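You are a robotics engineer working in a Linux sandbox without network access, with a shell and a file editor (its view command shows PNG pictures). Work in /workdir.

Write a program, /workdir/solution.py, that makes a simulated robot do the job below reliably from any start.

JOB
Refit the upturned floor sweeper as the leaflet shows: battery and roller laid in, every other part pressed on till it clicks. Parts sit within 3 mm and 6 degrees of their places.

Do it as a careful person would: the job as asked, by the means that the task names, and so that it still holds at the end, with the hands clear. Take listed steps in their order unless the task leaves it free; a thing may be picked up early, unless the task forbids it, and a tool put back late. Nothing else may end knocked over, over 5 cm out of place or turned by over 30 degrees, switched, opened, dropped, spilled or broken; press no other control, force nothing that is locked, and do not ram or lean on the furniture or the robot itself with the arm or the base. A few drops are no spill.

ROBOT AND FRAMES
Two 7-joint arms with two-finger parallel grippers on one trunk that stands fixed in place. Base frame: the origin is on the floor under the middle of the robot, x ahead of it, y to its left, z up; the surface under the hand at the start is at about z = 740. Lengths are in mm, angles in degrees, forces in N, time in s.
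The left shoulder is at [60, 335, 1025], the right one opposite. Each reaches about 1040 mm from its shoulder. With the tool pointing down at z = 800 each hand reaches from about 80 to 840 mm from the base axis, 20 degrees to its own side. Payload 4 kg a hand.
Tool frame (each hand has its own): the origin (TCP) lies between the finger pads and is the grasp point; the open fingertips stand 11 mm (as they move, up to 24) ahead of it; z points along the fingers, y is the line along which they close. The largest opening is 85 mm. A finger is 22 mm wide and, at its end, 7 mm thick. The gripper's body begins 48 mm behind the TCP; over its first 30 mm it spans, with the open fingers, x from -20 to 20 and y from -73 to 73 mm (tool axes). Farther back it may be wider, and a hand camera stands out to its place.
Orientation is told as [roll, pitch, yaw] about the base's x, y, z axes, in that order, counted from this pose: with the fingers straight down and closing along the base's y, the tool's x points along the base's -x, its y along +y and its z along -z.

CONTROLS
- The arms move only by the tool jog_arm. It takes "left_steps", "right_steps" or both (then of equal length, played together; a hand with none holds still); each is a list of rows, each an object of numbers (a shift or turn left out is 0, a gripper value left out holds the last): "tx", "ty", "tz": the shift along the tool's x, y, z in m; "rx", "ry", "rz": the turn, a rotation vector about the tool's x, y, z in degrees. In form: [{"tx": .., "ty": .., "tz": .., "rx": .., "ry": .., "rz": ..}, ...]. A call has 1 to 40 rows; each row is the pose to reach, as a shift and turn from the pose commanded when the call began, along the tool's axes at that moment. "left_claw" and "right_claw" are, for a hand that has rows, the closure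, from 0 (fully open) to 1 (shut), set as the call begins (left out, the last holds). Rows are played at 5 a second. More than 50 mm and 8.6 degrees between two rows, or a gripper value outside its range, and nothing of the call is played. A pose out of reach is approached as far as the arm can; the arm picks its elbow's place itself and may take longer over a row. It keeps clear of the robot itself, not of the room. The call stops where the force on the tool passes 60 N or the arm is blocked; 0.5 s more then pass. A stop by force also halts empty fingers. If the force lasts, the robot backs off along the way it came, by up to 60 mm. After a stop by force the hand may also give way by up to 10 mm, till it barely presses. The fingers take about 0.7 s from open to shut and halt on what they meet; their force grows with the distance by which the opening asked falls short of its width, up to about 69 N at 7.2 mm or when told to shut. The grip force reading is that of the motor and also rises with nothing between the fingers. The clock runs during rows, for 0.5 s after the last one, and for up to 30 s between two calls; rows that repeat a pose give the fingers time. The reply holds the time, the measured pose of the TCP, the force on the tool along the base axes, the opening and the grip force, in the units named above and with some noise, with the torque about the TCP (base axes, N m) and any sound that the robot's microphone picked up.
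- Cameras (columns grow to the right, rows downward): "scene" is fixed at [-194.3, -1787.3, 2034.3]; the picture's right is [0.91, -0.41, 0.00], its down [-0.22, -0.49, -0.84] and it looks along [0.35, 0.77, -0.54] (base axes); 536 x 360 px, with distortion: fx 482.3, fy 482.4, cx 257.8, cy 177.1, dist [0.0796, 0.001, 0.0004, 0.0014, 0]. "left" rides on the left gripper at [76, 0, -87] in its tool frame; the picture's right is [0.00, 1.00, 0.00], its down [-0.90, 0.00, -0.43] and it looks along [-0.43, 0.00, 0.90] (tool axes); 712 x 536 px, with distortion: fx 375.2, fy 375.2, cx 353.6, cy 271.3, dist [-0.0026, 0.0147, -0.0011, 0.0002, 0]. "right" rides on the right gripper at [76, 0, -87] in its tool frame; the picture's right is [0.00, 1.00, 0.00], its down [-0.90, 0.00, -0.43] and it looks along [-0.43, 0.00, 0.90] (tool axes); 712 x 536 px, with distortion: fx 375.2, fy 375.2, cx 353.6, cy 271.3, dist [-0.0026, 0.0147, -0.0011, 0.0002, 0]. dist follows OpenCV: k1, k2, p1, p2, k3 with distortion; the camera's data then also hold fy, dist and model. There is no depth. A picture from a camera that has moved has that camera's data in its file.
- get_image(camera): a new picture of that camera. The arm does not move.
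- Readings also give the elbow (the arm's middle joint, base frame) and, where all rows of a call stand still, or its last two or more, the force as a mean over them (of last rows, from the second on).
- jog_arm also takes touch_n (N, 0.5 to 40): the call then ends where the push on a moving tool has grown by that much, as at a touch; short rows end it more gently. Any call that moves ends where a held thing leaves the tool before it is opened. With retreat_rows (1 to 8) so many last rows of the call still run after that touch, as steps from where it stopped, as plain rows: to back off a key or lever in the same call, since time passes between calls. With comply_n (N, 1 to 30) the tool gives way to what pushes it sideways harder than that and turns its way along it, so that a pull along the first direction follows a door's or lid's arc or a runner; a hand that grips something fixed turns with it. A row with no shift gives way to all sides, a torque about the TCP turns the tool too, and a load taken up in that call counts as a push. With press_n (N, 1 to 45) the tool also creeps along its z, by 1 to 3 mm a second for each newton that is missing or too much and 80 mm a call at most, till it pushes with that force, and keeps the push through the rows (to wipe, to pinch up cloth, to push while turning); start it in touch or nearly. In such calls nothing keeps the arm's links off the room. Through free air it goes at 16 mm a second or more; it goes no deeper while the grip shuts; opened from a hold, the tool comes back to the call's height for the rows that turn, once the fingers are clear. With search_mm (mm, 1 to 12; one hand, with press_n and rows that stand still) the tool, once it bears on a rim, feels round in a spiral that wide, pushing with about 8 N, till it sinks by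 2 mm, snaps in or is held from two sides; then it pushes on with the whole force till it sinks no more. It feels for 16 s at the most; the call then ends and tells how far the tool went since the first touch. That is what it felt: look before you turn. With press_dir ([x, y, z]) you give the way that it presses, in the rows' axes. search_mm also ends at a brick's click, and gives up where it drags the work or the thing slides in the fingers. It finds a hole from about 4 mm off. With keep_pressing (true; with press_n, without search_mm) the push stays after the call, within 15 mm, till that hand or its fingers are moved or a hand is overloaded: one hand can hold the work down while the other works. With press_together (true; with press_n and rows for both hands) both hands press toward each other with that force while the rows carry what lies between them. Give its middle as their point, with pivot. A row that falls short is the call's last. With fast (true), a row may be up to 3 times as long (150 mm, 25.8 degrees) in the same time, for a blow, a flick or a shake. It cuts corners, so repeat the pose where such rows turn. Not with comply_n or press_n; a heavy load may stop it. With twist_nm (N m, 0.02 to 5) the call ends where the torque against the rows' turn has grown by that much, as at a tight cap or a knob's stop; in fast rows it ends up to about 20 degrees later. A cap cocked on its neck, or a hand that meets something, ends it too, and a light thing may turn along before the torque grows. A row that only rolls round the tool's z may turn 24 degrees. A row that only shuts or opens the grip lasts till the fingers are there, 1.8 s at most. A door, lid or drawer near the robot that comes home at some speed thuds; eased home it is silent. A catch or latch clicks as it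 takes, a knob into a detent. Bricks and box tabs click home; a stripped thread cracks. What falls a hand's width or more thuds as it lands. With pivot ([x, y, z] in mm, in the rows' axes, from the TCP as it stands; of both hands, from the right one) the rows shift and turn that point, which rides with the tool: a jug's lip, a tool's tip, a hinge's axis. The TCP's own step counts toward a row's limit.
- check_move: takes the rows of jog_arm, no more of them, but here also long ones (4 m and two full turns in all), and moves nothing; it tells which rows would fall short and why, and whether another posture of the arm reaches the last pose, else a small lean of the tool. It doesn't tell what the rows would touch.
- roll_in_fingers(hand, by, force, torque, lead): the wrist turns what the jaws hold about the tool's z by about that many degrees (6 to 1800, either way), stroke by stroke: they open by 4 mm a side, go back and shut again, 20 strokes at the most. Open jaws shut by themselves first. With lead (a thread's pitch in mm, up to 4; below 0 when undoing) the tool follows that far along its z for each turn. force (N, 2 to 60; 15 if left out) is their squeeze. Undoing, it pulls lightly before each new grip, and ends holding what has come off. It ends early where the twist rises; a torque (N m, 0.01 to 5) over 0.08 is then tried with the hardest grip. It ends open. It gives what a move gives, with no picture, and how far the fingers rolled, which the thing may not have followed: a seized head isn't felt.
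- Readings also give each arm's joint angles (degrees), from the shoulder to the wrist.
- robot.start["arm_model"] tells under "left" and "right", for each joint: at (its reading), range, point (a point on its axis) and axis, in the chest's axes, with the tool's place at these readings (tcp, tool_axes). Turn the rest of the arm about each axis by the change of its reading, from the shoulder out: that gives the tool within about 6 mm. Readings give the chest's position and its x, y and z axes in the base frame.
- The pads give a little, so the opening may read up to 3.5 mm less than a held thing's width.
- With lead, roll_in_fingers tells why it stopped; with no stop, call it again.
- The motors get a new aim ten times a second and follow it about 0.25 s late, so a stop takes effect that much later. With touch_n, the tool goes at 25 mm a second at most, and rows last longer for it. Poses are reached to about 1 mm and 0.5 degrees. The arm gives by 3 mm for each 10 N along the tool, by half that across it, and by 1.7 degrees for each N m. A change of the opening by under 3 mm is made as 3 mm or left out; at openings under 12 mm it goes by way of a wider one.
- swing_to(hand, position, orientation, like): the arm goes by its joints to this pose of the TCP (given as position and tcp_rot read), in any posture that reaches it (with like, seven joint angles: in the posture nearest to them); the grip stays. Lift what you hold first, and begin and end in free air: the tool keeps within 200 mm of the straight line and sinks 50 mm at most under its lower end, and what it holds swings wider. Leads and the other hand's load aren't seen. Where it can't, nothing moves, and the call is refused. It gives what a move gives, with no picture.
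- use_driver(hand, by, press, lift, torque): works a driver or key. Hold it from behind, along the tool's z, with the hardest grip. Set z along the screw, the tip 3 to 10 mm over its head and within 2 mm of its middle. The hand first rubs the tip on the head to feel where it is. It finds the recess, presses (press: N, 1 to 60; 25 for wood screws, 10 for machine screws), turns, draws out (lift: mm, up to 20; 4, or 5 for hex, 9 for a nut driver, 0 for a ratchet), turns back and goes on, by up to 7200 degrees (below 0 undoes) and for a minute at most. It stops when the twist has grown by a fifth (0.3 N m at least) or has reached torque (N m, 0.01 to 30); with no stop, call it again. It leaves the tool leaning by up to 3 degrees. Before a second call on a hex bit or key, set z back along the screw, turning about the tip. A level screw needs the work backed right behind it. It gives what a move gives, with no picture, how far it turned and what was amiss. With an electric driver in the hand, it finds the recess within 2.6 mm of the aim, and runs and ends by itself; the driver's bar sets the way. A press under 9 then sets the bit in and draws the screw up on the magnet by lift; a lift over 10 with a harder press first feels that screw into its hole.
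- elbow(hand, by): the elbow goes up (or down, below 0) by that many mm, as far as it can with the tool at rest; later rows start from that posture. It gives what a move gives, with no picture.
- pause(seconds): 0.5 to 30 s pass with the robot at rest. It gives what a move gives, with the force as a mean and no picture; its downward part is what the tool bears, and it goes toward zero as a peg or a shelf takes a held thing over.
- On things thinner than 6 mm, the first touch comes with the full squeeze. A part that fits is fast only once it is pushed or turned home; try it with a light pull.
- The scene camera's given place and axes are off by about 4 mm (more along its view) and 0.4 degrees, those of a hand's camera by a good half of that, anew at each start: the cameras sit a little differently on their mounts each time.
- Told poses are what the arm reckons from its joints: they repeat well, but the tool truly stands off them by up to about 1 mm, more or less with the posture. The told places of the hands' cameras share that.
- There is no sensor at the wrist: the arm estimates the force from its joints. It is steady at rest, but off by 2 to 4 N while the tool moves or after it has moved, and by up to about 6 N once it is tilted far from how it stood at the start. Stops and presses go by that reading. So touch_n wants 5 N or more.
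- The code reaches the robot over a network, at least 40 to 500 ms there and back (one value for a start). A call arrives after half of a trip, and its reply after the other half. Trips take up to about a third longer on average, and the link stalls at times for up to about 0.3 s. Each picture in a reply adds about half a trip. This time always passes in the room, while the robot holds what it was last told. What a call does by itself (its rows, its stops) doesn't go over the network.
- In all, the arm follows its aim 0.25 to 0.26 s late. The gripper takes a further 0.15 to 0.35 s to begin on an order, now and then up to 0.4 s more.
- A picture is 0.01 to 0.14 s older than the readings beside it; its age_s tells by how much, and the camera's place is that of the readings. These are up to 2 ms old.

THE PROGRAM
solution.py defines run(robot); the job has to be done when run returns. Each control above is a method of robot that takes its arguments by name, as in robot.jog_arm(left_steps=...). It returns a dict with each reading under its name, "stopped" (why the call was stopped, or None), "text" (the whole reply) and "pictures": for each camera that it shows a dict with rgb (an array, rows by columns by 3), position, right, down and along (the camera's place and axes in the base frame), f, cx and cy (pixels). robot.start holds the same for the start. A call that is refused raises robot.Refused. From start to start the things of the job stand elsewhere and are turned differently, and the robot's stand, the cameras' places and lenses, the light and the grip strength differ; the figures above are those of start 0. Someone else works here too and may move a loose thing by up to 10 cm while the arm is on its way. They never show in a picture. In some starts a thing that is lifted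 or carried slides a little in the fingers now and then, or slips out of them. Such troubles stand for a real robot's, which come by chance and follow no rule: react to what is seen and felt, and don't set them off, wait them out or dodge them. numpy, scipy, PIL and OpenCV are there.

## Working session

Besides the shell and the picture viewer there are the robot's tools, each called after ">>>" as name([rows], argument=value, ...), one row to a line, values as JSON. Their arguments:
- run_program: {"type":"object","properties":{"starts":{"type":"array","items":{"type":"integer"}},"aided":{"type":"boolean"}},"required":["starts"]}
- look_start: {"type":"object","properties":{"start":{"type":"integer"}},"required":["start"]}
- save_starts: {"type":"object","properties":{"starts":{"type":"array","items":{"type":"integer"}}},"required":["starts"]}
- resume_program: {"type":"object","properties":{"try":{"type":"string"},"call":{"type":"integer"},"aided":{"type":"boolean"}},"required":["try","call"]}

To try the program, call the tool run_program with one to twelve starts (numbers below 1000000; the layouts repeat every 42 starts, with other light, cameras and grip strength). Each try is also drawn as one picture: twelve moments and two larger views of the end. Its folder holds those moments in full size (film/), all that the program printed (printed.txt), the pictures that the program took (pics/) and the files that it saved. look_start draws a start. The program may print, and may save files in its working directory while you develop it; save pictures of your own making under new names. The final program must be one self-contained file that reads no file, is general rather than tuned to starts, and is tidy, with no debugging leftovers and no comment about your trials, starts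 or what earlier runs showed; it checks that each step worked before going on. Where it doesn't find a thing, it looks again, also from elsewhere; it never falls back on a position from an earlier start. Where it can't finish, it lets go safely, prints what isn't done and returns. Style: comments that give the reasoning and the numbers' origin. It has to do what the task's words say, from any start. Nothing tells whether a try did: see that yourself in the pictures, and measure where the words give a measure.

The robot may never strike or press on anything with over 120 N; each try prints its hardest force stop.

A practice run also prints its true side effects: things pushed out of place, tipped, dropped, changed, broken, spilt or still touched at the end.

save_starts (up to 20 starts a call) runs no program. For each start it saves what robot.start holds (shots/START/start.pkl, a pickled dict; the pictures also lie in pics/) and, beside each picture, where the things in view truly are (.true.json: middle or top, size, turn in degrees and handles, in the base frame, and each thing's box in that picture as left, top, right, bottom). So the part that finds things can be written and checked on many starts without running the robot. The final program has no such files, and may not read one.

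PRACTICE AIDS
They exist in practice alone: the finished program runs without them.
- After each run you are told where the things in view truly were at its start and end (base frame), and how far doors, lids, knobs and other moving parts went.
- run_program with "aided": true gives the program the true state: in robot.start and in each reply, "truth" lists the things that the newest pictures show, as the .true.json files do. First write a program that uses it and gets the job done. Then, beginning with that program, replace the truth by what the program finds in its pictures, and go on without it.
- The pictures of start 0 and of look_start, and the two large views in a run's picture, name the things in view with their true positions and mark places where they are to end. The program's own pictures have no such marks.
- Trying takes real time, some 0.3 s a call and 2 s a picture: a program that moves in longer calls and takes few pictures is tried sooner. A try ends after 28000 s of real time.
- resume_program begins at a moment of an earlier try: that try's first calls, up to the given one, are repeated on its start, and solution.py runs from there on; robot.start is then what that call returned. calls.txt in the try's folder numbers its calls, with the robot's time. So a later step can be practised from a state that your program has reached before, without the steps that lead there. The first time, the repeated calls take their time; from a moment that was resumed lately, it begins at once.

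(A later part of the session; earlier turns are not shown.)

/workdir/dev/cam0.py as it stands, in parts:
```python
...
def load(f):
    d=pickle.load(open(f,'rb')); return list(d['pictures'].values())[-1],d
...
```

>>> run_program(starts=[32,33,34,35,36,37,38,39,40,41], aided=false)

```text
start 32: the program ran to its end; ended at 854 s after 351 calls; force stops 0; side effects: none; picture: runs/042_start32/film.png
truly, at the start (base frame, mm): floor sweeper middle [681.0, -26.0, 775.0], turned -90.0 degrees; battery pack middle [774.0, 220.0, 776.0], turned -93.0 degrees; brush roller middle [563.0, 473.0, 757.0], turned 3.0 degrees; battery cover middle [777.0, -274.0, 761.0], turned -84.0 degrees; roller guard middle [646.0, -390.0, 759.0], turned 6.0 degrees; drive unit middle [566.0, 230.0, 788.0], turned -3.0 degrees; side brush middle [682.0, 225.0, 759.0], turned -93.0 degrees; drive unit middle [571.0, -295.0, 788.0], turned 6.0 degrees; side brush middle [686.0, -283.0, 759.0], turned -84.0 degrees; ball castor middle [881.0, 366.0, 759.0], turned -5.0 degrees; guard board middle [679.0, -324.0, 749.0], turned -84.0 degrees; roller board middle [673.0, 260.0, 749.0], turned -93.0 degrees
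truly, at the end (base frame, mm): floor sweeper middle [683.0, -25.0, 775.0], turned -90.0 degrees; brush roller middle [670.0, -24.0, 802.0], turned -90.0 degrees; battery cover middle [743.0, -25.0, 814.0], turned -90.0 degrees; roller guard middle [669.0, -25.0, 812.0], turned 90.0 degrees; drive unit middle [684.0, 88.0, 806.0], turned 90.0 degrees; side brush middle [682.0, 225.0, 759.0], turned -93.0 degrees; drive unit middle [683.0, -138.0, 806.0], turned 90.0 degrees; side brush middle [686.0, -283.0, 759.0], turned -84.0 degrees; ball castor middle [805.0, -25.0, 816.0], turned -20.0 degrees
Planning again: the roller slipped out of the fingers.
Planning again: the roller guard slipped out of the fingers.
Planning again: the fingertips did not meet the ball castor.
Not done: the ball castor was not found. Still to be fitted: ball castor, side brush, side brush.

start 33: the program ran to its end; ended at 769 s after 305 calls; force stops 0; side effects: none; picture: runs/042_start33/film.png
truly, at the start (base frame, mm): floor sweeper middle [578.0, 27.0, 775.0], turned -88.0 degrees; battery pack middle [672.0, 265.0, 776.0], turned -90.0 degrees; brush roller middle [452.0, 390.0, 775.0], turned 46.0 degrees; battery cover middle [689.0, -235.0, 761.0], turned -87.0 degrees; roller guard middle [553.0, -345.0, 759.0], turned 3.0 degrees; drive unit middle [443.0, 244.0, 779.0], turned 140.0 degrees; side brush middle [580.0, 265.0, 759.0], turned -90.0 degrees; drive unit middle [483.0, -247.0, 788.0], turned 3.0 degrees; side brush middle [598.0, -240.0, 759.0], turned -87.0 degrees; ball castor middle [790.0, 368.0, 757.0], turned 31.0 degrees; roller board middle [569.0, 300.0, 749.0], turned -90.0 degrees; guard board middle [590.0, -281.0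, 749.0], turned -87.0 degrees
truly, at the end (base frame, mm): floor sweeper middle [580.0, 28.0, 775.0], turned -88.0 degrees; brush roller middle [565.0, 28.0, 802.0], turned -88.0 degrees; battery cover middle [640.0, 30.0, 814.0], turned -88.0 degrees; roller guard middle [566.0, 28.0, 812.0], turned 92.0 degrees; drive unit middle [575.0, 141.0, 806.0], turned 92.0 degrees; side brush middle [675.0, 122.0, 812.0], turned -88.0 degrees; drive unit middle [584.0, -85.0, 806.0], turned -88.0 degrees; side brush middle [682.0, -58.0, 812.0], turned -88.0 degrees; ball castor middle [701.0, 33.0, 815.0], turned 107.0 degrees; roller board middle [569.0, 300.0, 749.0], turned -90.0 degrees; guard board middle [590.0, -281.0, 749.0], turned -87.0 degrees
truly, parts that move: pizza box right front ear turns from 90 (shut) to 0 (open) degrees: -0 at the start, -0 to -0 on the way, -0 at the end
Planning again: the ball castor has been let tip over.
Planning again: the ball castor is not where it was.

start 34: the program ran to its end; ended at 610 s after 287 calls; force stops 0; side effects: none; picture: runs/042_start34/film.png
truly, at the start (base frame, mm): floor sweeper middle [525.0, 12.0, 775.0], turned -89.0 degrees; battery pack middle [627.0, 258.0, 776.0], turned -93.0 degrees; brush roller middle [484.0, 363.0, 775.0], turned -3.0 degrees; battery cover middle [652.0, -224.0, 761.0], turned -90.0 degrees; roller guard middle [510.0, -326.0, 759.0], turned 0.0 degrees; drive unit middle [385.0, 259.0, 779.0], turned -167.0 degrees; side brush middle [535.0, 263.0, 759.0], turned -93.0 degrees; drive unit middle [445.0, -223.0, 788.0], turned 0.0 degrees; side brush middle [561.0, -224.0, 759.0], turned -90.0 degrees; ball castor middle [629.0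, 355.0, 763.0], turned -93.0 degrees; roller board middle [526.0, 298.0, 749.0], turned -93.0 degrees; guard board middle [550.0, -264.0, 749.0], turned -90.0 degrees
truly, at the end (base frame, mm): floor sweeper middle [526.0, 13.0, 775.0], turned -89.0 degrees; brush roller middle [512.0, 13.0, 802.0], turned -89.0 degrees; battery cover middle [586.0, 14.0, 814.0], turned -89.0 degrees; roller guard middle [512.0, 12.0, 812.0], turned 91.0 degrees; drive unit middle [524.0, 126.0, 806.0], turned 91.0 degrees; side brush middle [623.0, 104.0, 812.0], turned -90.0 degrees; drive unit middle [527.0, -100.0, 806.0], turned -89.0 degrees; side brush middle [626.0, -76.0, 812.0], turned -89.0 degrees; ball castor middle [647.0, 15.0, 815.0], turned -113.0 degrees; roller board middle [526.0, 298.0, 749.0], turned -93.0 degrees; guard board middle [550.0, -264.0, 749.0], turned -90.0 degrees

start 35: the program ran to its end; ended at 670 s after 299 calls; force stops 0; side effects: none; picture: runs/042_start35/film.png
truly, at the start (base frame, mm): floor sweeper middle [512.0, 60.0, 775.0], turned -88.0 degrees; battery pack middle [633.0, 325.0, 776.0], turned -90.0 degrees; brush roller middle [465.0, 452.0, 775.0], turned -166.0 degrees; battery cover middle [625.0, -173.0, 761.0], turned -90.0 degrees; roller guard middle [482.0, -274.0, 759.0], turned 0.0 degrees; drive unit middle [396.0, 278.0, 779.0], turned -140.0 degrees; side brush middle [541.0, 325.0, 759.0], turned -90.0 degrees; drive unit middle [418.0, -172.0, 788.0], turned 0.0 degrees; side brush middle [534.0, -173.0, 759.0], turned -90.0 degrees; ball castor middle [745.0, 425.0, 757.0], turned -108.0 degrees; roller board middle [530.0, 360.0, 749.0], turned -90.0 degrees; guard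 board middle [523.0, -212.0, 749.0], turned -90.0 degrees
truly, at the end (base frame, mm): floor sweeper middle [512.0, 60.0, 775.0], turned -88.0 degrees; brush roller middle [498.0, 59.0, 802.0], turned -88.0 degrees; battery cover middle [572.0, 62.0, 814.0], turned -88.0 degrees; roller guard middle [498.0, 59.0, 812.0], turned 92.0 degrees; drive unit middle [509.0, 173.0, 806.0], turned 92.0 degrees; side brush middle [608.0, 153.0, 812.0], turned -88.0 degrees; drive unit middle [516.0, -53.0, 806.0], turned -88.0 degrees; side brush middle [614.0, -27.0, 812.0], turned -89.0 degrees; ball castor middle [633.0, 63.0, 815.0], turned 100.0 degrees; roller board middle [530.0, 360.0, 749.0], turned -90.0 degrees; guard board middle [523.0, -212.0, 749.0], turned -90.0 degrees
Planning again: the ball castor is not where it was.

start 36: the program ran to its end; ended at 858 s after 346 calls; force stops 0; side effects: none; picture: runs/042_start36/film.png
truly, at the start (base frame, mm): floor sweeper middle [611.0, -47.0, 775.0], turned -92.0 degrees; battery pack middle [683.0, 225.0, 776.0], turned -90.0 degrees; brush roller middle [463.0, 355.0, 775.0], turned -118.0 degrees; battery cover middle [682.0, -294.0, 761.0], turned -93.0 degrees; roller guard middle [534.0, -388.0, 759.0], turned -3.0 degrees; drive unit middle [441.0, 192.0, 779.0], turned -130.0 degrees; side brush middle [591.0, 225.0, 759.0], turned -90.0 degrees; drive unit middle [494.0, -289.0, 779.0], turned -8.0 degrees; side brush middle [590.0, -289.0, 759.0], turned -93.0 degrees; ball castor middle [782.0, 399.0, 757.0], turned -36.0 degrees; guard board middle [578.0, -328.0, 749.0], turned -93.0 degrees; roller board middle [580.0, 260.0, 749.0], turned -90.0 degrees
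truly, at the end (base frame, mm): floor sweeper middle [618.0, -49.0, 775.0], turned -94.0 degrees; brush roller middle [604.0, -48.0, 802.0], turned -94.0 degrees; battery cover middle [678.0, -53.0, 814.0], turned -94.0 degrees; roller guard middle [604.0, -48.0, 812.0], turned 87.0 degrees; drive unit middle [625.0, 64.0, 806.0], turned -93.0 degrees; side brush middle [722.0, 34.0, 812.0], turned -94.0 degrees; drive unit middle [611.0, -162.0, 806.0], turned 86.0 degrees; side brush middle [711.0, -145.0, 812.0], turned -93.0 degrees; ball castor middle [739.0, -57.0, 815.0], turned 54.0 degrees; guard board middle [578.0, -328.0, 749.0], turned -93.0 degrees; roller board middle [580.0, 260.0, 749.0], turned -90.0 degrees
Planning again: the drive unit is not where it was.

start 37: the program ran to its end; ended at 423 s after 163 calls; force stops 0; side effects: none; picture: runs/042_start37/film.png
truly, at the start (base frame, mm): floor sweeper middle [542.0, -32.0, 775.0], turned -88.0 degrees; battery pack middle [613.0, 223.0, 776.0], turned -91.0 degrees; brush roller middle [463.0, 373.0, 772.0], turned 91.0 degrees; battery cover middle [642.0, -279.0, 761.0], turned -89.0 degrees; roller guard middle [501.0, -382.0, 759.0], turned 1.0 degrees; drive unit middle [378.0, 333.0, 779.0], turned 164.0 degrees; side brush middle [520.0, 224.0, 759.0], turned -91.0 degrees; drive unit middle [621.0, -406.0, 779.0], turned -117.0 degrees; side brush middle [551.0, -280.0, 759.0], turned -89.0 degrees; ball castor middle [611.0, 320.0, 763.0], turned -91.0 degrees; roller board middle [510.0, 259.0, 749.0], turned -91.0 degrees; guard board middle [541.0, -320.0, 749.0], turned -89.0 degrees; sweeper leaflet middle [846.0, -55.0, 873.0], turned -100.0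 degrees
truly, at the end (base frame, mm): floor sweeper middle [542.0, -32.0, 775.0], turned -88.0 degrees; brush roller middle [413.0, 85.0, 806.0], turned -59.0 degrees; battery cover middle [602.0, -30.0, 814.0], turned -88.0 degrees; roller guard middle [501.0, -382.0, 759.0], turned 1.0 degrees; drive unit middle [378.0, 333.0, 779.0], turned 156.0 degrees; side brush middle [520.0, 224.0, 759.0], turned -91.0 degrees; drive unit middle [620.0, -406.0, 779.0], turned -117.0 degrees; side brush middle [551.0, -280.0, 759.0], turned -89.0 degrees; ball castor middle [611.0, 320.0, 763.0], turned -91.0 degrees; guard board middle [540.0, -320.0, 749.0], turned -89.0 degrees; roller board middle [510.0, 259.0, 749.0], turned -91.0 degrees
Planning again: the roller slipped out of the fingers.
Not done: the roller was not found. Still to be fitted: roller, roller guard, drive unit, drive unit, ball castor, side brush, side brush.

start 38: the program ran to its end; ended at 648 s after 274 calls; force stops 0; side effects: none; picture: runs/042_start38/film.png
truly, at the start (base frame, mm): floor sweeper middle [586.0, 23.0, 775.0], turned -96.0 degrees; battery pack middle [671.0, 283.0, 776.0], turned -88.0 degrees; brush roller middle [476.0, 418.0, 773.0], turned 119.0 degrees; battery cover middle [682.0, -230.0, 761.0], turned -90.0 degrees; roller guard middle [540.0, -332.0, 759.0], turned 0.0 degrees; drive unit middle [463.0, 274.0, 788.0], turned 2.0 degrees; side brush middle [578.0, 279.0, 759.0], turned -88.0 degrees; drive unit middle [475.0, -230.0, 788.0], turned 0.0 degrees; side brush middle [591.0, -230.0, 759.0], turned -90.0 degrees; ball castor middle [663.0, 380.0, 763.0], turned -88.0 degrees; guard board middle [580.0, -270.0,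 749.0], turned -90.0 degrees; roller board middle [566.0, 313.0, 749.0], turned -88.0 degrees; sweeper leaflet middle [897.0, -39.0, 873.0], turned -89.0 degrees
truly, at the end (base frame, mm): floor sweeper middle [587.0, 23.0, 775.0], turned -96.0 degrees; brush roller middle [573.0, 25.0, 802.0], turned -96.0 degrees; battery cover middle [647.0, 16.0, 814.0], turned -96.0 degrees; roller guard middle [573.0, 24.0, 812.0], turned 84.0 degrees; drive unit middle [599.0, 135.0, 806.0], turned 84.0 degrees; side brush middle [695.0, 102.0, 812.0], turned -96.0 degrees; drive unit middle [575.0, -90.0, 806.0], turned -96.0 degrees; side brush middle [675.0, -77.0, 812.0], turned -97.0 degrees; ball castor middle [707.0, 10.0, 815.0], turned -112.0 degrees; roller board middle [566.0, 313.0, 749.0], turned -88.0 degrees; guard board middle [580.0, -270.0, 749.0], turned -90.0 degrees

start 39: the program ran to its end; ended at 706 s after 320 calls; force stops 0; side effects: none; picture: runs/042_start39/film.png
truly, at the start (base frame, mm): floor sweeper middle [535.0, 55.0, 775.0], turned -88.0 degrees; battery pack middle [633.0, 325.0, 776.0], turned -90.0 degrees; brush roller middle [451.0, 435.0, 775.0], turned -163.0 degrees; battery cover middle [631.0, -183.0, 761.0], turned -88.0 degrees; roller guard middle [492.0, -289.0, 759.0], turned 2.0 degrees; drive unit middle [402.0, 284.0, 779.0], turned -139.0 degrees; side brush middle [541.0, 325.0, 759.0], turned -90.0 degrees; drive unit middle [392.0, -198.0, 779.0], turned 152.0 degrees; side brush middle [539.0, -185.0, 759.0], turned -88.0 degrees; ball castor middle [630.0, 422.0, 763.0], turned -90.0 degrees; roller board middle [530.0, 360.0, 749.0], turned -90.0 degrees; guard board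 middle [530.0, -226.0, 749.0], turned -88.0 degrees
truly, at the end (base frame, mm): floor sweeper middle [535.0, 55.0, 775.0], turned -88.0 degrees; brush roller middle [522.0, 55.0, 802.0], turned -88.0 degrees; battery cover middle [595.0, 57.0, 814.0], turned -88.0 degrees; roller guard middle [521.0, 54.0, 812.0], turned 92.0 degrees; drive unit middle [531.0, 168.0, 806.0], turned 92.0 degrees; side brush middle [631.0, 148.0, 812.0], turned -88.0 degrees; drive unit middle [539.0, -58.0, 806.0], turned 92.0 degrees; side brush middle [637.0, -32.0, 812.0], turned -88.0 degrees; ball castor middle [656.0, 59.0, 815.0], turned -115.0 degrees; roller board middle [530.0, 360.0, 749.0], turned -90.0 degrees; guard board middle [530.0, -226.0, 749.0], turned -88.0 degrees
Planning again: the roller slipped out of the fingers.
Planning again: the roller guard slipped out of the fingers.

start 40: the program ran to its end; ended at 639 s after 295 calls; force stops 0; side effects: none; picture: runs/042_start40/film.png
truly, at the start (base frame, mm): floor sweeper middle [532.0, -39.0, 775.0], turned -95.0 degrees; battery pack middle [617.0, 214.0, 776.0], turned -97.0 degrees; brush roller middle [516.0, 332.0, 775.0], turned 149.0 degrees; battery cover middle [632.0, -280.0, 761.0], turned -90.0 degrees; roller guard middle [548.0, -433.0, 756.0], turned -30.0 degrees; drive unit middle [396.0, 230.0, 779.0], turned -123.0 degrees; side brush middle [525.0, 225.0, 759.0], turned -97.0 degrees; drive unit middle [425.0, -280.0, 788.0], turned 0.0 degrees; side brush middle [541.0, -280.0, 759.0], turned -90.0 degrees; ball castor middle [625.0, 311.0, 763.0], turned -97.0 degrees; guard board middle [530.0, -320.0, 749.0], turned -90.0 degrees; roller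 board middle [519.0, 261.0, 749.0], turned -97.0 degrees
truly, at the end (base frame, mm): floor sweeper middle [532.0, -39.0, 775.0], turned -95.0 degrees; brush roller middle [519.0, -38.0, 802.0], turned -95.0 degrees; battery cover middle [592.0, -44.0, 814.0], turned -95.0 degrees; roller guard middle [518.0, -38.0, 812.0], turned 85.0 degrees; drive unit middle [541.0, 74.0, 806.0], turned -94.0 degrees; side brush middle [638.0, 43.0, 812.0], turned -95.0 degrees; drive unit middle [523.0, -151.0, 806.0], turned -95.0 degrees; side brush middle [623.0, -136.0, 812.0], turned -94.0 degrees; ball castor middle [653.0, -49.0, 815.0], turned -94.0 degrees; guard board middle [530.0, -320.0, 749.0], turned -90.0 degrees; roller board middle [519.0, 261.0, 749.0], turned -97.0 degrees
Planning again: the fingers did not close on the battery as planned.

start 41: the program ran to its end; ended at 806 s after 314 calls; force stops 0; side effects: none; picture: runs/042_start41/film.png
truly, at the start (base frame, mm): floor sweeper middle [606.0, -41.0, 775.0], turned -93.0 degrees; battery pack middle [665.0, 232.0, 776.0], turned -91.0 degrees; brush roller middle [559.0, 383.0, 772.0], turned -125.0 degrees; battery cover middle [700.0, -280.0, 761.0], turned -88.0 degrees; roller guard middle [563.0, -388.0, 759.0], turned 2.0 degrees; drive unit middle [421.0, 212.0, 779.0], turned -118.0 degrees; side brush middle [572.0, 234.0, 759.0], turned -91.0 degrees; drive unit middle [494.0, -289.0, 788.0], turned 2.0 degrees; side brush middle [609.0, -284.0, 759.0], turned -88.0 degrees; ball castor middle [664.0, 329.0, 763.0], turned -91.0 degrees; guard board middle [600.0, -324.0, 749.0], turned -88.0 degrees; roller board middle [562.0, 269.0, 749.0],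 turned -91.0 degrees
truly, at the end (base frame, mm): floor sweeper middle [609.0, -41.0, 775.0], turned -94.0 degrees; brush roller middle [595.0, -40.0, 802.0], turned -94.0 degrees; battery cover middle [669.0, -44.0, 814.0], turned -94.0 degrees; roller guard middle [595.0, -40.0, 812.0], turned 87.0 degrees; drive unit middle [616.0, 72.0, 806.0], turned 86.0 degrees; side brush middle [713.0, 43.0, 812.0], turned -94.0 degrees; drive unit middle [602.0, -154.0, 806.0], turned -94.0 degrees; side brush middle [702.0, -137.0, 812.0], turned -94.0 degrees; ball castor middle [730.0, -48.0, 815.0], turned -102.0 degrees; guard board middle [600.0, -324.0, 749.0], turned -88.0 degrees; roller board middle [562.0, 269.0, 749.0], turned -91.0 degrees
Planning again: the drive unit slipped out of the fingers.
Planning again: the drive unit slipped out of the fingers.
```

```bash
cd /workdir && ls runs/042_start32/pics | grep png | tail -42 | tr '\n' ' '; echo; sed -n 255,300p runs/042_start32/calls.txt | tr '\n' ';'; echo; ls runs/042_start37/pics | grep png | tr '\n' ' '
```

```text
284_right.png 287_left.png 294_left.png 295_right.png 297_left.png 298_right.png 304_left.png 305_right.png 309_right.png 317_right.png 319_right.png 321_right.png 326_left.png 328_left.png 330_left.png 332_left.png 334_left.png 336_left.png 339_right.png 341_right.png 344_right.png 346_right.png 348_right.png 350_right.png 352_right.png 354_right.png 358_right.png 361_left.png 363_left.png 365_left.png 367_left.png 369_left.png 371_left.png 375_right.png 377_right.png 379_right.png 381_right.png 383_right.png 385_right.png 387_right.png 389_right.png 392_right.png 
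255 601.1 s jog_arm;256 607.9 s jog_arm;257 607.9 s get_image;258 608.0 s get_image;259 609.5 s jog_arm;260 609.6 s get_image;261 609.7 s get_image;262 611.0 s jog_arm;263 613.2 s jog_arm;264 614.3 s jog_arm;265 615.5 s jog_arm;266 617.0 s jog_arm;267 617.1 s get_image;268 617.2 s get_image;269 623.9 s jog_arm;270 630.9 s jog_arm;271 636.8 s jog_arm;272 636.9 s get_image;273 638.7 s jog_arm;274 640.5 s jog_arm;275 642.1 s jog_arm;276 643.2 s jog_arm;277 644.8 s jog_arm;278 651.5 s jog_arm;279 651.6 s get_image;280 657.5 s jog_arm;281 657.5 s get_image;282 663.5 s jog_arm;283 663.6 s get_image;284 673.1 s jog_arm;285 674.9 s jog_arm;286 678.5 s jog_arm;287 678.5 s get_image;288 682.2 s jog_arm;289 682.2 s get_image;290 685.9 s jog_arm;291 685.9 s get_image;292 690.0 s jog_arm;293 690.0 s get_image;294 694.1 s jog_arm;295 694.1 s get_image;296 698.1 s jog_arm;297 698.2 s get_image;298 702.2 s jog_arm;299 705.8 s jog_arm;300 705.9 s get_image;
000_left.png 000_right.png 000_scene.png 004_left.png 006_left.png 009_left.png 011_left.png 014_left.png 016_left.png 020_right.png 023_right.png 025_right.png 028_right.png 030_right.png 033_right.png 037_left.png 047_left.png 048_right.png 058_left.png 059_right.png 067_right.png 075_right.png 076_left.png 078_right.png 079_left.png 086_right.png 087_left.png 091_right.png 099_right.png 104_left.png 115_left.png 117_left.png 120_left.png 124_left.png 126_left.png 128_left.png 130_left.png 133_left.png 135_left.png 138_right.png 141_right.png 143_right.png 145_right.png 147_right.png 150_right.png 152_right.png 155_right.png 158_right.png 162_left.png 164_left.png 166_left.png 168_left.png 171_left.png 173_left.png 176_right.png 178_right.png 181_right.png 183_right.png 185_right.png 187_right.png 190_right.png 192_right.png 194_right.png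 
```

View /workdir/runs/042_start37/film.png

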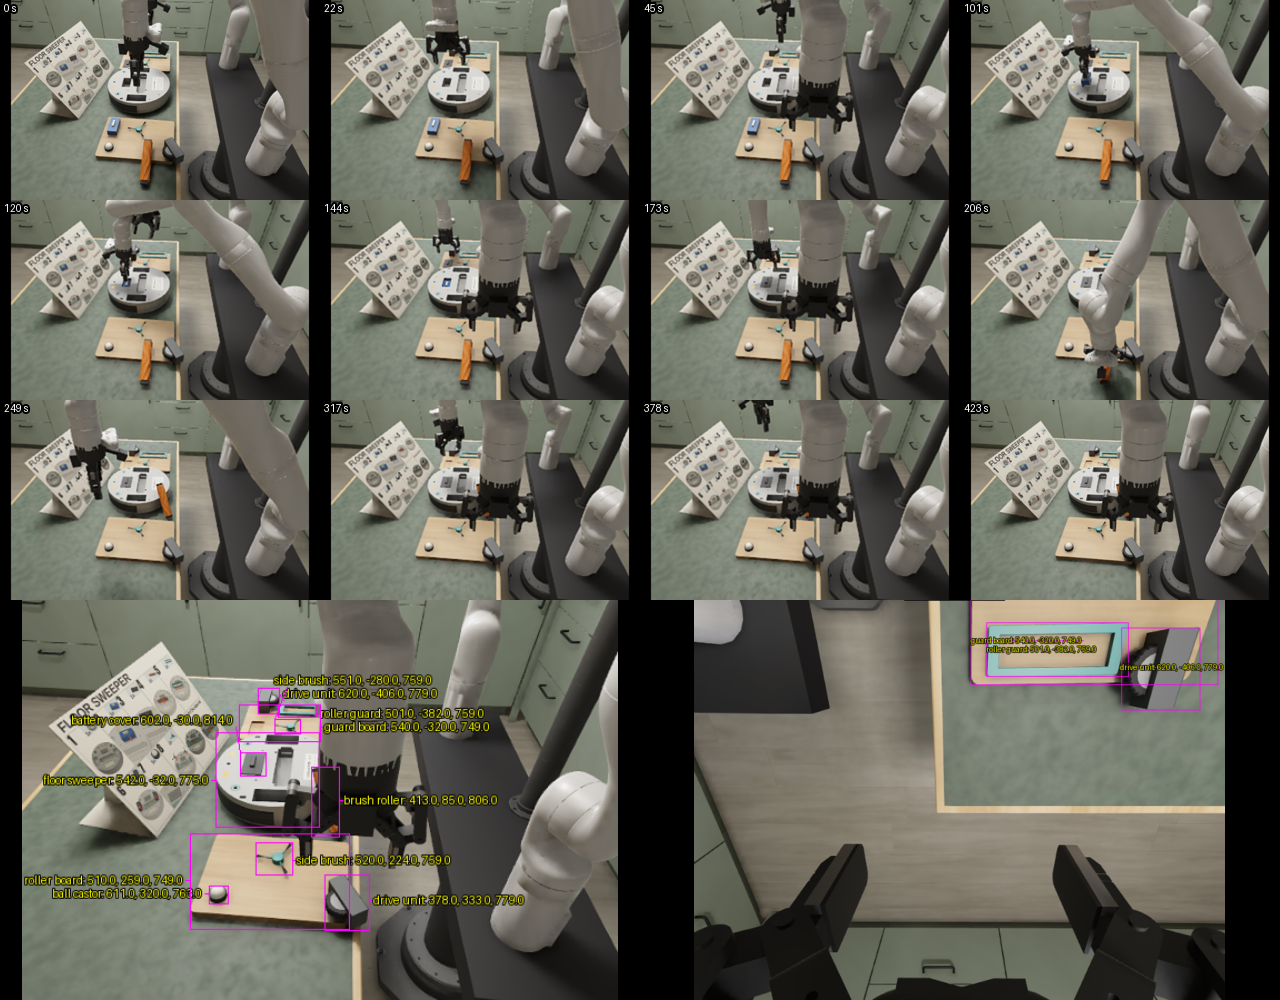

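```bash
cd /workdir && python - <<'E'
import cv2,numpy as np,json
d='runs/042_start32/pics/'
ims=[cv2.imread(d+n+'.png') for n in ('297_left','298_right','304_left','305_right','309_right','319_right')]
im=np.vstack([np.hstack(ims[:3]),np.hstack(ims[3:])]); cv2.imwrite('tmp/a.png',cv2.resize(im,None,fx=.75,fy=.75,interpolation=cv2.INTER_AREA))
j=json.load(open(d+'309_right.json')); print(j)
E
cat dev/log.py
```

```text
{'position': [833.2, -22.5, 995.0], 'right': [-0.0011, -0.9999, 0.014], 'down': [-0.9979, 0.0019, 0.0652], 'along': [-0.0651, -0.0139, -0.9978], 'f': 375.2, 'cx': 353.6, 'cy': 271.3, 'fy': 375.2, 'dist': [-0.0026, 0.0147, -0.0011, 0.0002, 0], 'model': 'radial', 'age_s': 0.033}

import warnings; warnings.filterwarnings("ignore", "Gimbal")

import pickle, time as _time
_LOG = []
def _fmt(a):
    if isinstance(a, np.ndarray) and a.shape == (4, 4):
        return f"<{np.round(a[:3,3],1).tolist()} {np.round(Rotation.from_matrix(a[:3,:3]).as_euler('xyz',degrees=True),1).tolist()}>"
    if isinstance(a, (np.ndarray, tuple)): return str(np.round(np.array(a, float), 1).tolist())
    if isinstance(a, (float, np.floating)): return f"{a:.2f}"
    return str(a)
def note(*a):
    if not _LOG: return
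    _LOG[0].write("# " + " ".join(map(_fmt, a)) + "\n"); _LOG[0].flush()
_REC = []
def record(kind, views=None, **k):
    if not _LOG: return
    if views is not None: k.update(views=[dict(n=v.n, told=v.told, tool=v.tool, error=v.camera.error.copy(), white=v.camera.white.copy()) for v in views])
    _REC.append((kind, _LOG[1]._n, k)); pickle.dump(_REC, open("rec.pkl", "wb"))
class Logged:
    def __init__(self, robot):
        self._r, self.start, self.Refused, self._n = robot, robot.start, robot.Refused, 0
        _LOG[:] = [open("log.txt", "w"), self]
        pickle.dump(robot.start, open("start.pkl", "wb"))
    def __getattr__(self, name):
        def call(**k):
            r = getattr(self._r, name)(**k); self._n += 1
            side = "left" if "left_steps" in k or k.get("camera") == "left" or k.get("hand") == "left" else "right"
            line = f"{self._n} {name} {side[0]} " + " ".join(f"{a}={len(v) if a.endswith('steps') else _fmt(tuple(v)) if isinstance(v, list) else _fmt(v)}" for a, v in k.items()).replace("left_", "").replace("right_", "")
            if side + "_position" in r:
                line += f" t={r['time']} p={r[side+'_position']} r={r[side+'_tcp_rot']} F={r[side+'_contact_force']} w={r[side+'_width']} j={[round(x) for x in r[side+'_joint angles']]}"
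            extra = {a: v for a, v in r.items() if a not in self.start and a not in ("truth", "taken") and "allow a turn" not in a and "mean force" not in a}
            if r.get("stopped"): line += f" STOP {r['stopped']}"
            if extra: line += f" {extra}"
            if name == "check_move": line += r["text"]
            if name == "get_image":
                pickle.dump((side, r["pictures"][side], r.get("truth")), open(f"v{self._n}.pkl", "wb"))
            if "search_mm" in k: line += " | " + " ".join(l for l in r["text"].splitlines() if not l.startswith(("left", "right_", "time", "chest", "right joints")))
            _LOG[0].write(line + "\n"); _LOG[0].flush()
            return r
        return call
```

View /workdir/tmp/a.png

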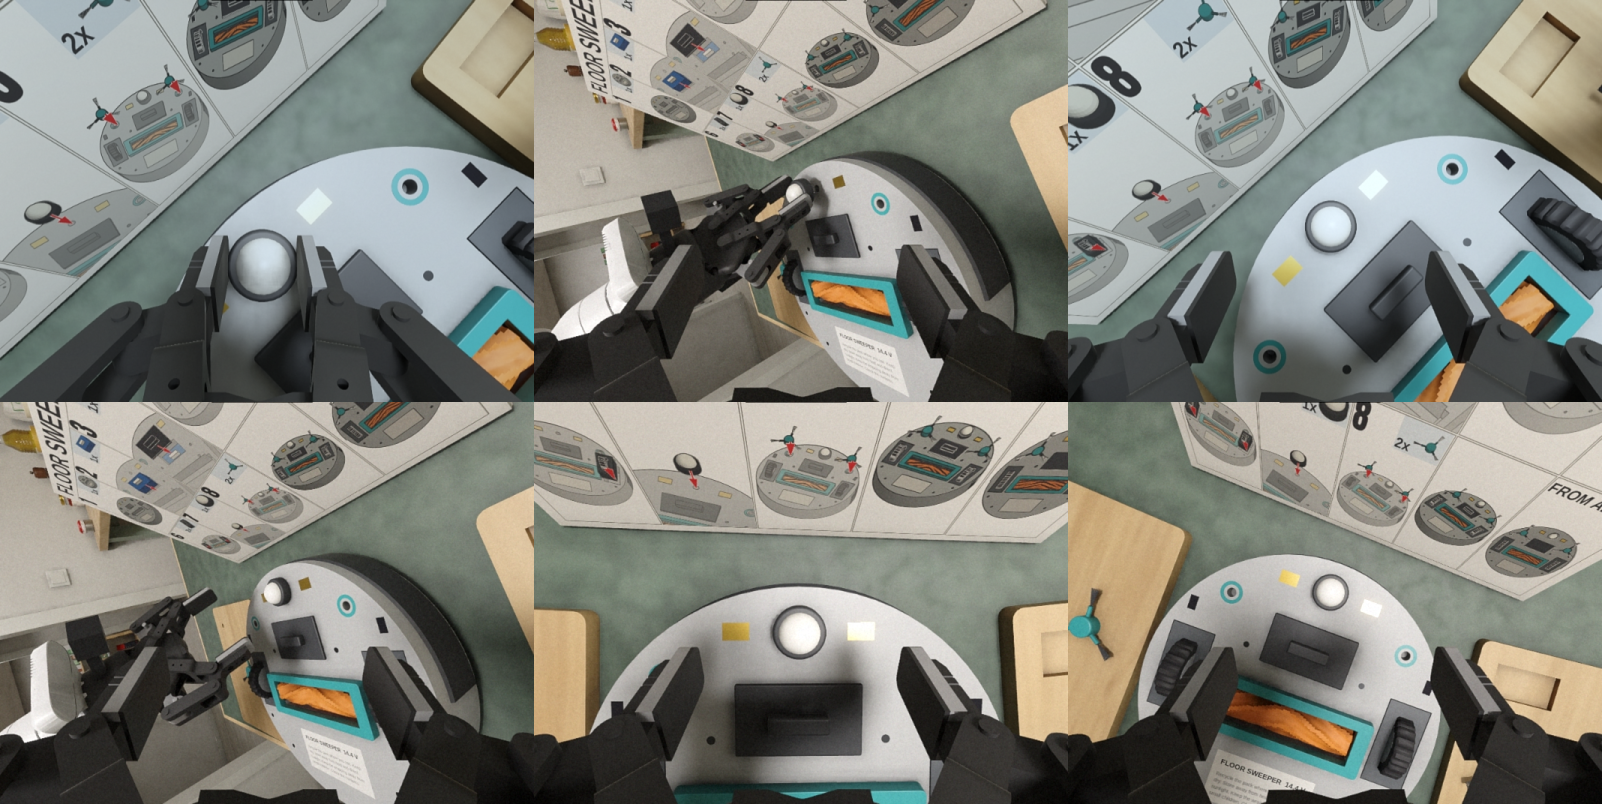

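```bash
cd /workdir && cat > solution.py <<'E'
def run(robot):
    print(robot.start["text"])
    for t in robot.start.get("truth") or []:
        print(t)
E
```

```text
(no output)
```

>>> resume_program(try="042_start32", call=274, aided=true)

```text
start 32: the program ran to its end; ended at 641 s after 0 calls; force stops 0; side effects: sweeper castor is still touched; picture: runs/043_start32/film.png
truly, at the start (base frame, mm): floor sweeper middle [681.0, -26.0, 775.0], turned -90.0 degrees; battery pack middle [774.0, 220.0, 776.0], turned -93.0 degrees; brush roller middle [563.0, 473.0, 757.0], turned 3.0 degrees; battery cover middle [777.0, -274.0, 761.0], turned -84.0 degrees; roller guard middle [646.0, -390.0, 759.0], turned 6.0 degrees; drive unit middle [566.0, 230.0, 788.0], turned -3.0 degrees; side brush middle [682.0, 225.0, 759.0], turned -93.0 degrees; drive unit middle [571.0, -295.0, 788.0], turned 6.0 degrees; side brush middle [686.0, -283.0, 759.0], turned -84.0 degrees; ball castor middle [881.0, 366.0, 759.0], turned -5.0 degrees; guard board middle [679.0, -324.0, 749.0], turned -84.0 degrees; roller board middle [673.0, 260.0, 749.0], turned -93.0 degrees
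truly, at the end (base frame, mm): floor sweeper middle [683.0, -25.0, 775.0], turned -90.0 degrees; battery pack middle [743.0, -24.0, 786.0], turned -90.0 degrees; brush roller middle [670.0, -24.0, 802.0], turned -90.0 degrees; battery cover middle [743.0, -25.0, 814.0], turned -90.0 degrees; roller guard middle [669.0, -25.0, 812.0], turned 90.0 degrees; drive unit middle [684.0, 88.0, 806.0], turned 90.0 degrees; side brush middle [682.0, 225.0, 759.0], turned -93.0 degrees; drive unit middle [683.0, -138.0, 806.0], turned 90.0 degrees; side brush middle [686.0, -283.0, 759.0], turned -84.0 degrees; ball castor middle [805.0, -25.0, 816.0], turned -17.0 degrees; sweeper leaflet middle [975.0, -35.0, 873.0], turned -92.0 degrees; roller board middle [673.0, 260.0, 749.0], turned -93.0 degrees; guard board middle [679.0, -324.0, 749.0], turned -84.0 degrees
ntact_force: [0.7, -0.4, -0.1]
left_moment: [0.13, 0.09, -0.15]
left_width: 85.3
left_finger_force: 0.1
left_joint angles: [-62.3, 9.4, -43.6, 92.9, 6.6, 80.2, 107.8]
left_elbow: [84.0, 390.1, 1440.9]
right_position: [795.3, -24.0, 857.5]
right_tcp_rot: [0.7, 22.2, -179.9]
right_contact_force: [-1.8, -1.5, 8.9]
right_moment: [0.21, 0.13, 0.18]
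right_width: 0.0
right_finger_force: 62.9
right_joint angles: [26.0, 65.5, -1.8, 34.8, 13.7, 60.6, -31.2]
right_elbow: [406.0, -167.0, 1199.9]
right joints allow a turn about the tool's z of: [160.0, -220.0]
chest position: [-0.2, 0.2, 1024.7]
chest axes: [[1.0, 0.0, 0.0003], [0.0, 1.0, 0.0], [-0.0003, 0.0, 1.0]]
{'name': 'floor sweeper', 'centre': [683.0, -25.0, 775.0], 'size': [300.0, 300.0, 70.0], 'yaw': -90.0, 'tilt': 0, 'foot_top_z': [740.0, 810.0]}
{'name': 'battery pack', 'centre': [743.0, -24.0, 786.0], 'size': [72.0, 38.0, 36.0], 'yaw': -90.0, 'tilt': 0, 'foot_top_z': [768.0, 803.0]}
{'name': 'brush roller', 'centre': [670.0, -24.0, 802.0], 'size': [158.0, 33.0, 33.0], 'yaw': -90.0, 'tilt': 0, 'foot_top_z': [785.0, 819.0]}
{'name': 'battery cover', 'centre': [743.0, -25.0, 814.0], 'size': [86.0, 50.0, 19.0], 'yaw': -90.0, 'tilt': 0, 'foot_top_z': [804.0, 823.0]}
{'name': 'roller guard', 'centre': [669.0, -25.0, 812.0], 'size': [170.0, 57.0, 16.0], 'yaw': 90.0, 'tilt': 0, 'foot_top_z': [803.0, 820.0]}
{'name': 'drive unit', 'centre': [684.0, 88.0, 806.0], 'size': [42.0, 86.0, 61.0], 'yaw': 90.0, 'tilt': 0, 'foot_top_z': [775.0, 836.0]}
{'name': 'side brush', 'centre': [682.0, 225.0, 759.0], 'size': [82.0, 71.0, 23.0], 'yaw': -93.0, 'tilt': 0, 'foot_top_z': [748.0, 771.0]}
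{'name': 'drive unit', 'centre': [683.0, -138.0, 806.0], 'size': [42.0, 86.0, 61.0], 'yaw': 90.0, 'tilt': 0, 'foot_top_z': [775.0, 836.0]}
{'name': 'side brush', 'centre': [686.0, -283.0, 759.0], 'size': [82.0, 71.0, 23.0], 'yaw': -84.0, 'tilt': 0, 'foot_top_z': [748.0, 771.0]}
{'name': 'ball castor', 'centre': [805.0, -25.0, 816.0], 'size': [34.0, 34.0, 38.0], 'yaw': -17.0, 'tilt': 0, 'foot_top_z': [797.0, 835.0]}
{'name': 'sweeper leaflet', 'centre': [975.0, -35.0, 873.0], 'size': [420.0, 193.0, 265.0], 'yaw': -92.0, 'tilt': 0, 'foot_top_z': [740.0, 1005.0]}
{'name': 'roller board', 'centre': [673.0, 260.0, 749.0], 'size': [200.0, 290.0, 18.0], 'yaw': -93.0, 'tilt': 0, 'foot_top_z': [740.0, 758.0]}
{'name': 'guard board', 'centre': [679.0, -324.0, 749.0], 'size': [200.0, 290.0, 18.0], 'yaw': -84.0, 'tilt': 0, 'foot_top_z': [740.0, 758.0]}
```

```bash
cd /workdir && cp tmp/final_042.py solution.py; head -c 900 runs/043_start32/printed.txt; echo; grep -h -A1 -E "touch_n=8" runs/039*/log.txt | grep -E "w=0\.[0-9]" | grep touch_n | sed -E 's/.*F=(\[[^]]*\]).*(STOP.{0,40}).*/\1 \2/' | awk '{print $3}' | tr -d ']' | sort -n | awk '{a[NR]=$1} END {print NR, a[1], a[int(NR/4)], a[int(NR/2)], a[int(3*NR/4)], a[NR]}'
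```

```text
time: 640.5
left_position: [380.5, 480.0, 1078.8]
left_tcp_rot: [-0.1, 0.0, 90.2]
left_contact_force: [0.7, -0.4, -0.1]
left_moment: [0.13, 0.09, -0.15]
left_width: 85.3
left_finger_force: 0.1
left_joint angles: [-62.3, 9.4, -43.6, 92.9, 6.6, 80.2, 107.8]
left_elbow: [84.0, 390.1, 1440.9]
right_position: [795.3, -24.0, 857.5]
right_tcp_rot: [0.7, 22.2, -179.9]
right_contact_force: [-1.8, -1.5, 8.9]
right_moment: [0.21, 0.13, 0.18]
right_width: 0.0
right_finger_force: 62.9
right_joint angles: [26.0, 65.5, -1.8, 34.8, 13.7, 60.6, -31.2]
right_elbow: [406.0, -167.0, 1199.9]
right joints allow a turn about the tool's z of: [160.0, -220.0]
chest position: [-0.2, 0.2, 1024.7]
chest axes: [[1.0, 0.0, 0.0003], [0.0, 1.0, 0.0], [-0.0003, 0.0, 1.0]]
{'name': 'floor sweeper', 'centre': [683.0, -25.0, 775.0], 'size': [300.0, 300.0, 70.0], 'yaw': -90.0, 'tilt': 0, 'foot_top_z': [740.0, 810.0]}
{'name
84 -0.2 1.0 1.6 2.1 4.0
```

```bash
cd /workdir && cat dev/tools.py | head -70; grep -h -B12 "did not meet" runs/038*/log.txt | grep -E "found|did not meet" | cut -c1-150 | head -8
```

```text
import glob,pickle,time,sys,json
for _f in sorted(glob.glob('/workdir/src/p*.py')): exec(compile(open(_f).read(),_f,'exec'))
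np.set_printoptions(precision=2,suppress=True,linewidth=160)
def tool_of(d,h): return pose(d[h+'_position'],Rotation.from_euler('xyz',d[h+'_tcp_rot'],degrees=True).as_matrix())@DOWN
STARTS=(2,3,5,7,10,13,14,17,22,27,29,30)
def survey(s,keep=None):
    d=pickle.load(open(f'/workdir/runs/010_start{s}/survey.pkl','rb'))
    cams={h:Camera(p,t) for h,p,t,w,_ in d[:2]}
    V=[View(p,cams[h],w) for i,(h,p,t,w,_) in enumerate(d) if keep is None or i in keep]
    truth={(x['name'],tuple(x['centre'])):x for e in d for x in (e[4] or [])}
    return V,list(truth.values()),cams
def desc(T): return f"{T[:3,3]} rpy {Rotation.from_matrix(T[:3,:3]).as_euler('xyz',degrees=True)}"
def overlay(model,T,v,blockers=(),size=420,gamma=.7,pad=1.1,match=True):
    c=v.pixels(apply(T,model.middle[None]))[0]; dist=np.linalg.norm(apply(T,model.middle)-v.frame[:3,3])
    r=model.radius*pad*v.focal[0]/dist+6; k=size/2/r
    A=np.array([[k,0,size/2-k*c[0]],[0,k,size/2-k*c[1]]])
    im=cv2.warpAffine((255*(v.rgb[...,::-1]/255)**gamma).astype(np.uint8),A,(size,size),flags=cv2.INTER_CUBIC)
    for o in outlines(model,T,[v],blockers):
        o.match(T,2.5); px=v.pixels(apply(T,o.points))*k+A[:,2]
        for p,s,g in zip(px,o.strength,o.gap):
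            col=(0,255,0) if s>.4 and abs(g)<.7 else (0,220,255) if s>.4 and abs(g)<1.5 else (0,0,255)
            cv2.circle(im,tuple(int(x) for x in p*16),16,col,-1,cv2.LINE_AA,4)
    return im
def grid(ims,cols,out='/workdir/tmp/a.png'):
    ims=list(ims)
    while len(ims)%cols: ims.append(ims[0]*0)
    cv2.imwrite(out,np.vstack([np.hstack(ims[i:i+cols]) for i in range(0,len(ims),cols)]))
def note(*a): pass

class FakeRobot:
    pass
def runviews(run,upto=27):
    """Rebuild cameras and scene from a run's survey pictures."""
    import re,os
    s=int(run.split('start')[1])%42
    lines=open(f'/workdir/runs/{run}/log.txt').read().splitlines()
    widths={};w={'l':85,'r':85};tools={};last={}
    for l in lines:
        m=re.match(r'(\d+) (\w+) (\w) ',l)
        if not m: continue
        k=re.search(r' p=(\[.*?\]) r=(\[.*?\]) .* w=([\d.]+)',l)
        if k: w[m[3]]=float(k[3]); last[m[3]]=pose(eval(k[1]),Rotation.from_euler('xyz',eval(k[2]),degrees=True).as_matrix())@DOWN
        if m[2]=='get_image': widths[int(m[1])]=w[m[3]]; tools[int(m[1])]=last.get(m[3])
    cams={};V={};truth={}
    st=pickle.load(open(f'/workdir/runs/{run}/start.pkl','rb')) if os.path.exists(f'/workdir/runs/{run}/start.pkl') else pickle.load(open(f'/workdir/shots/{s}/start.pkl','rb'))
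    for h in('left','right'): cams[h]=Camera(st['pictures'][h],tool_of(st,h))
    for n in widths:
        side,p,tr=pickle.load(open(f'/workdir/runs/{run}/v{n}.pkl','rb'))
        V[n]=View(p,cams[side],widths[n]); truth[n]=tr
    sc=Scene(); sv=[View(st['pictures'][h],cams[h],85) for h in cams]+[v for n,v in V.items() if n<upto]
    sc.calibrate(sv)
    return V,sc,truth,sv
def record(*a,**k): pass
def recs(run): return pickle.load(open(f'/workdir/runs/{run}/rec.pkl','rb'))
def rpy(p,r): return pose(p,Rotation.from_euler('xyz',r,degrees=True).as_matrix())
def rviews(run,k):
    """Views of a record, as they were in the run."""
    st=pickle.load(open(f'/workdir/runs/{run}/start.pkl','rb')); out=[]
    for i,d in enumerate(k['views']):
        side,p,tr=pickle.load(open(f'/workdir/runs/{run}/v{d["n"]}.pkl','rb'))
        cam=Camera(st['pictures'][side],tool_of(st,side)); cam.error=d['error']; cam.white=d['white']
        v=View(p,cam,k['width'] if i==0 else 85); v.move(d['told']@inv(v.told)); v.truth=tr; v.n=d['n']
        if i: v.hands.append((hand_solid(round(k['width'])),out[0].tool))
        out.append(v)
    return out
MODELS={p.name:p.model for p in PARTS}
TRUE={'battery':'battery pack','roller':'brush roller'}
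def truth_of(v,name,T):
    c=[t for t in v.truth or [] if t['name']==TRUE.get(name,name)]
    return min(c,key=lambda t:np.linalg.norm(t['centre']-T[:3,3])) if c else None
# found drive unit 0.55 <[614.0, 20.5, 773.8] [-2.0, 1.9, 177.1]> 0.54 <[387.5, 32.3, 776.2] [-0.1, 1.9, 176.6]>
# found drive unit 0.55 <[612.7, 21.6, 774.8] [-2.6, 1.7, 177.3]> 0.54 <[387.6, 32.3, 776.2] [-0.2, 1.9, 176.6]>
# TROUBLE the fingertips did not meet the drive unit
# found drive unit 0.56 <[611.3, 19.1, 776.1] [-0.7, -2.6, 176.5]> 0.55 <[389.1, 31.2, 774.6] [1.8, 2.4, 177.9]>
# found drive unit 0.56 <[388.8, 31.0, 774.3] [1.9, 2.1, 177.9]> 0.55 <[611.4, 19.1, 776.1] [0.8, 2.3, -3.5]>
# TROUBLE the fingertips did not meet the drive unit
# found drive unit 0.58 <[386.1, 32.3, 776.2] [-0.7, -1.6, 176.6]> 0.55 <[611.3, 19.5, 777.1] [0.3, 1.1, 176.5]>
# found drive unit 0.58 <[386.2, 32.3, 776.2] [-0.7, -1.4, 176.7]> 0.55 <[611.5, 19.5, 777.1] [0.3, 1.3, 176.6]>
```

>>> save_starts(starts=[37])

```text
shots/37: start.pkl, pics/000_scene.true.json, pics/000_right.true.json, pics/000_left.true.json
```

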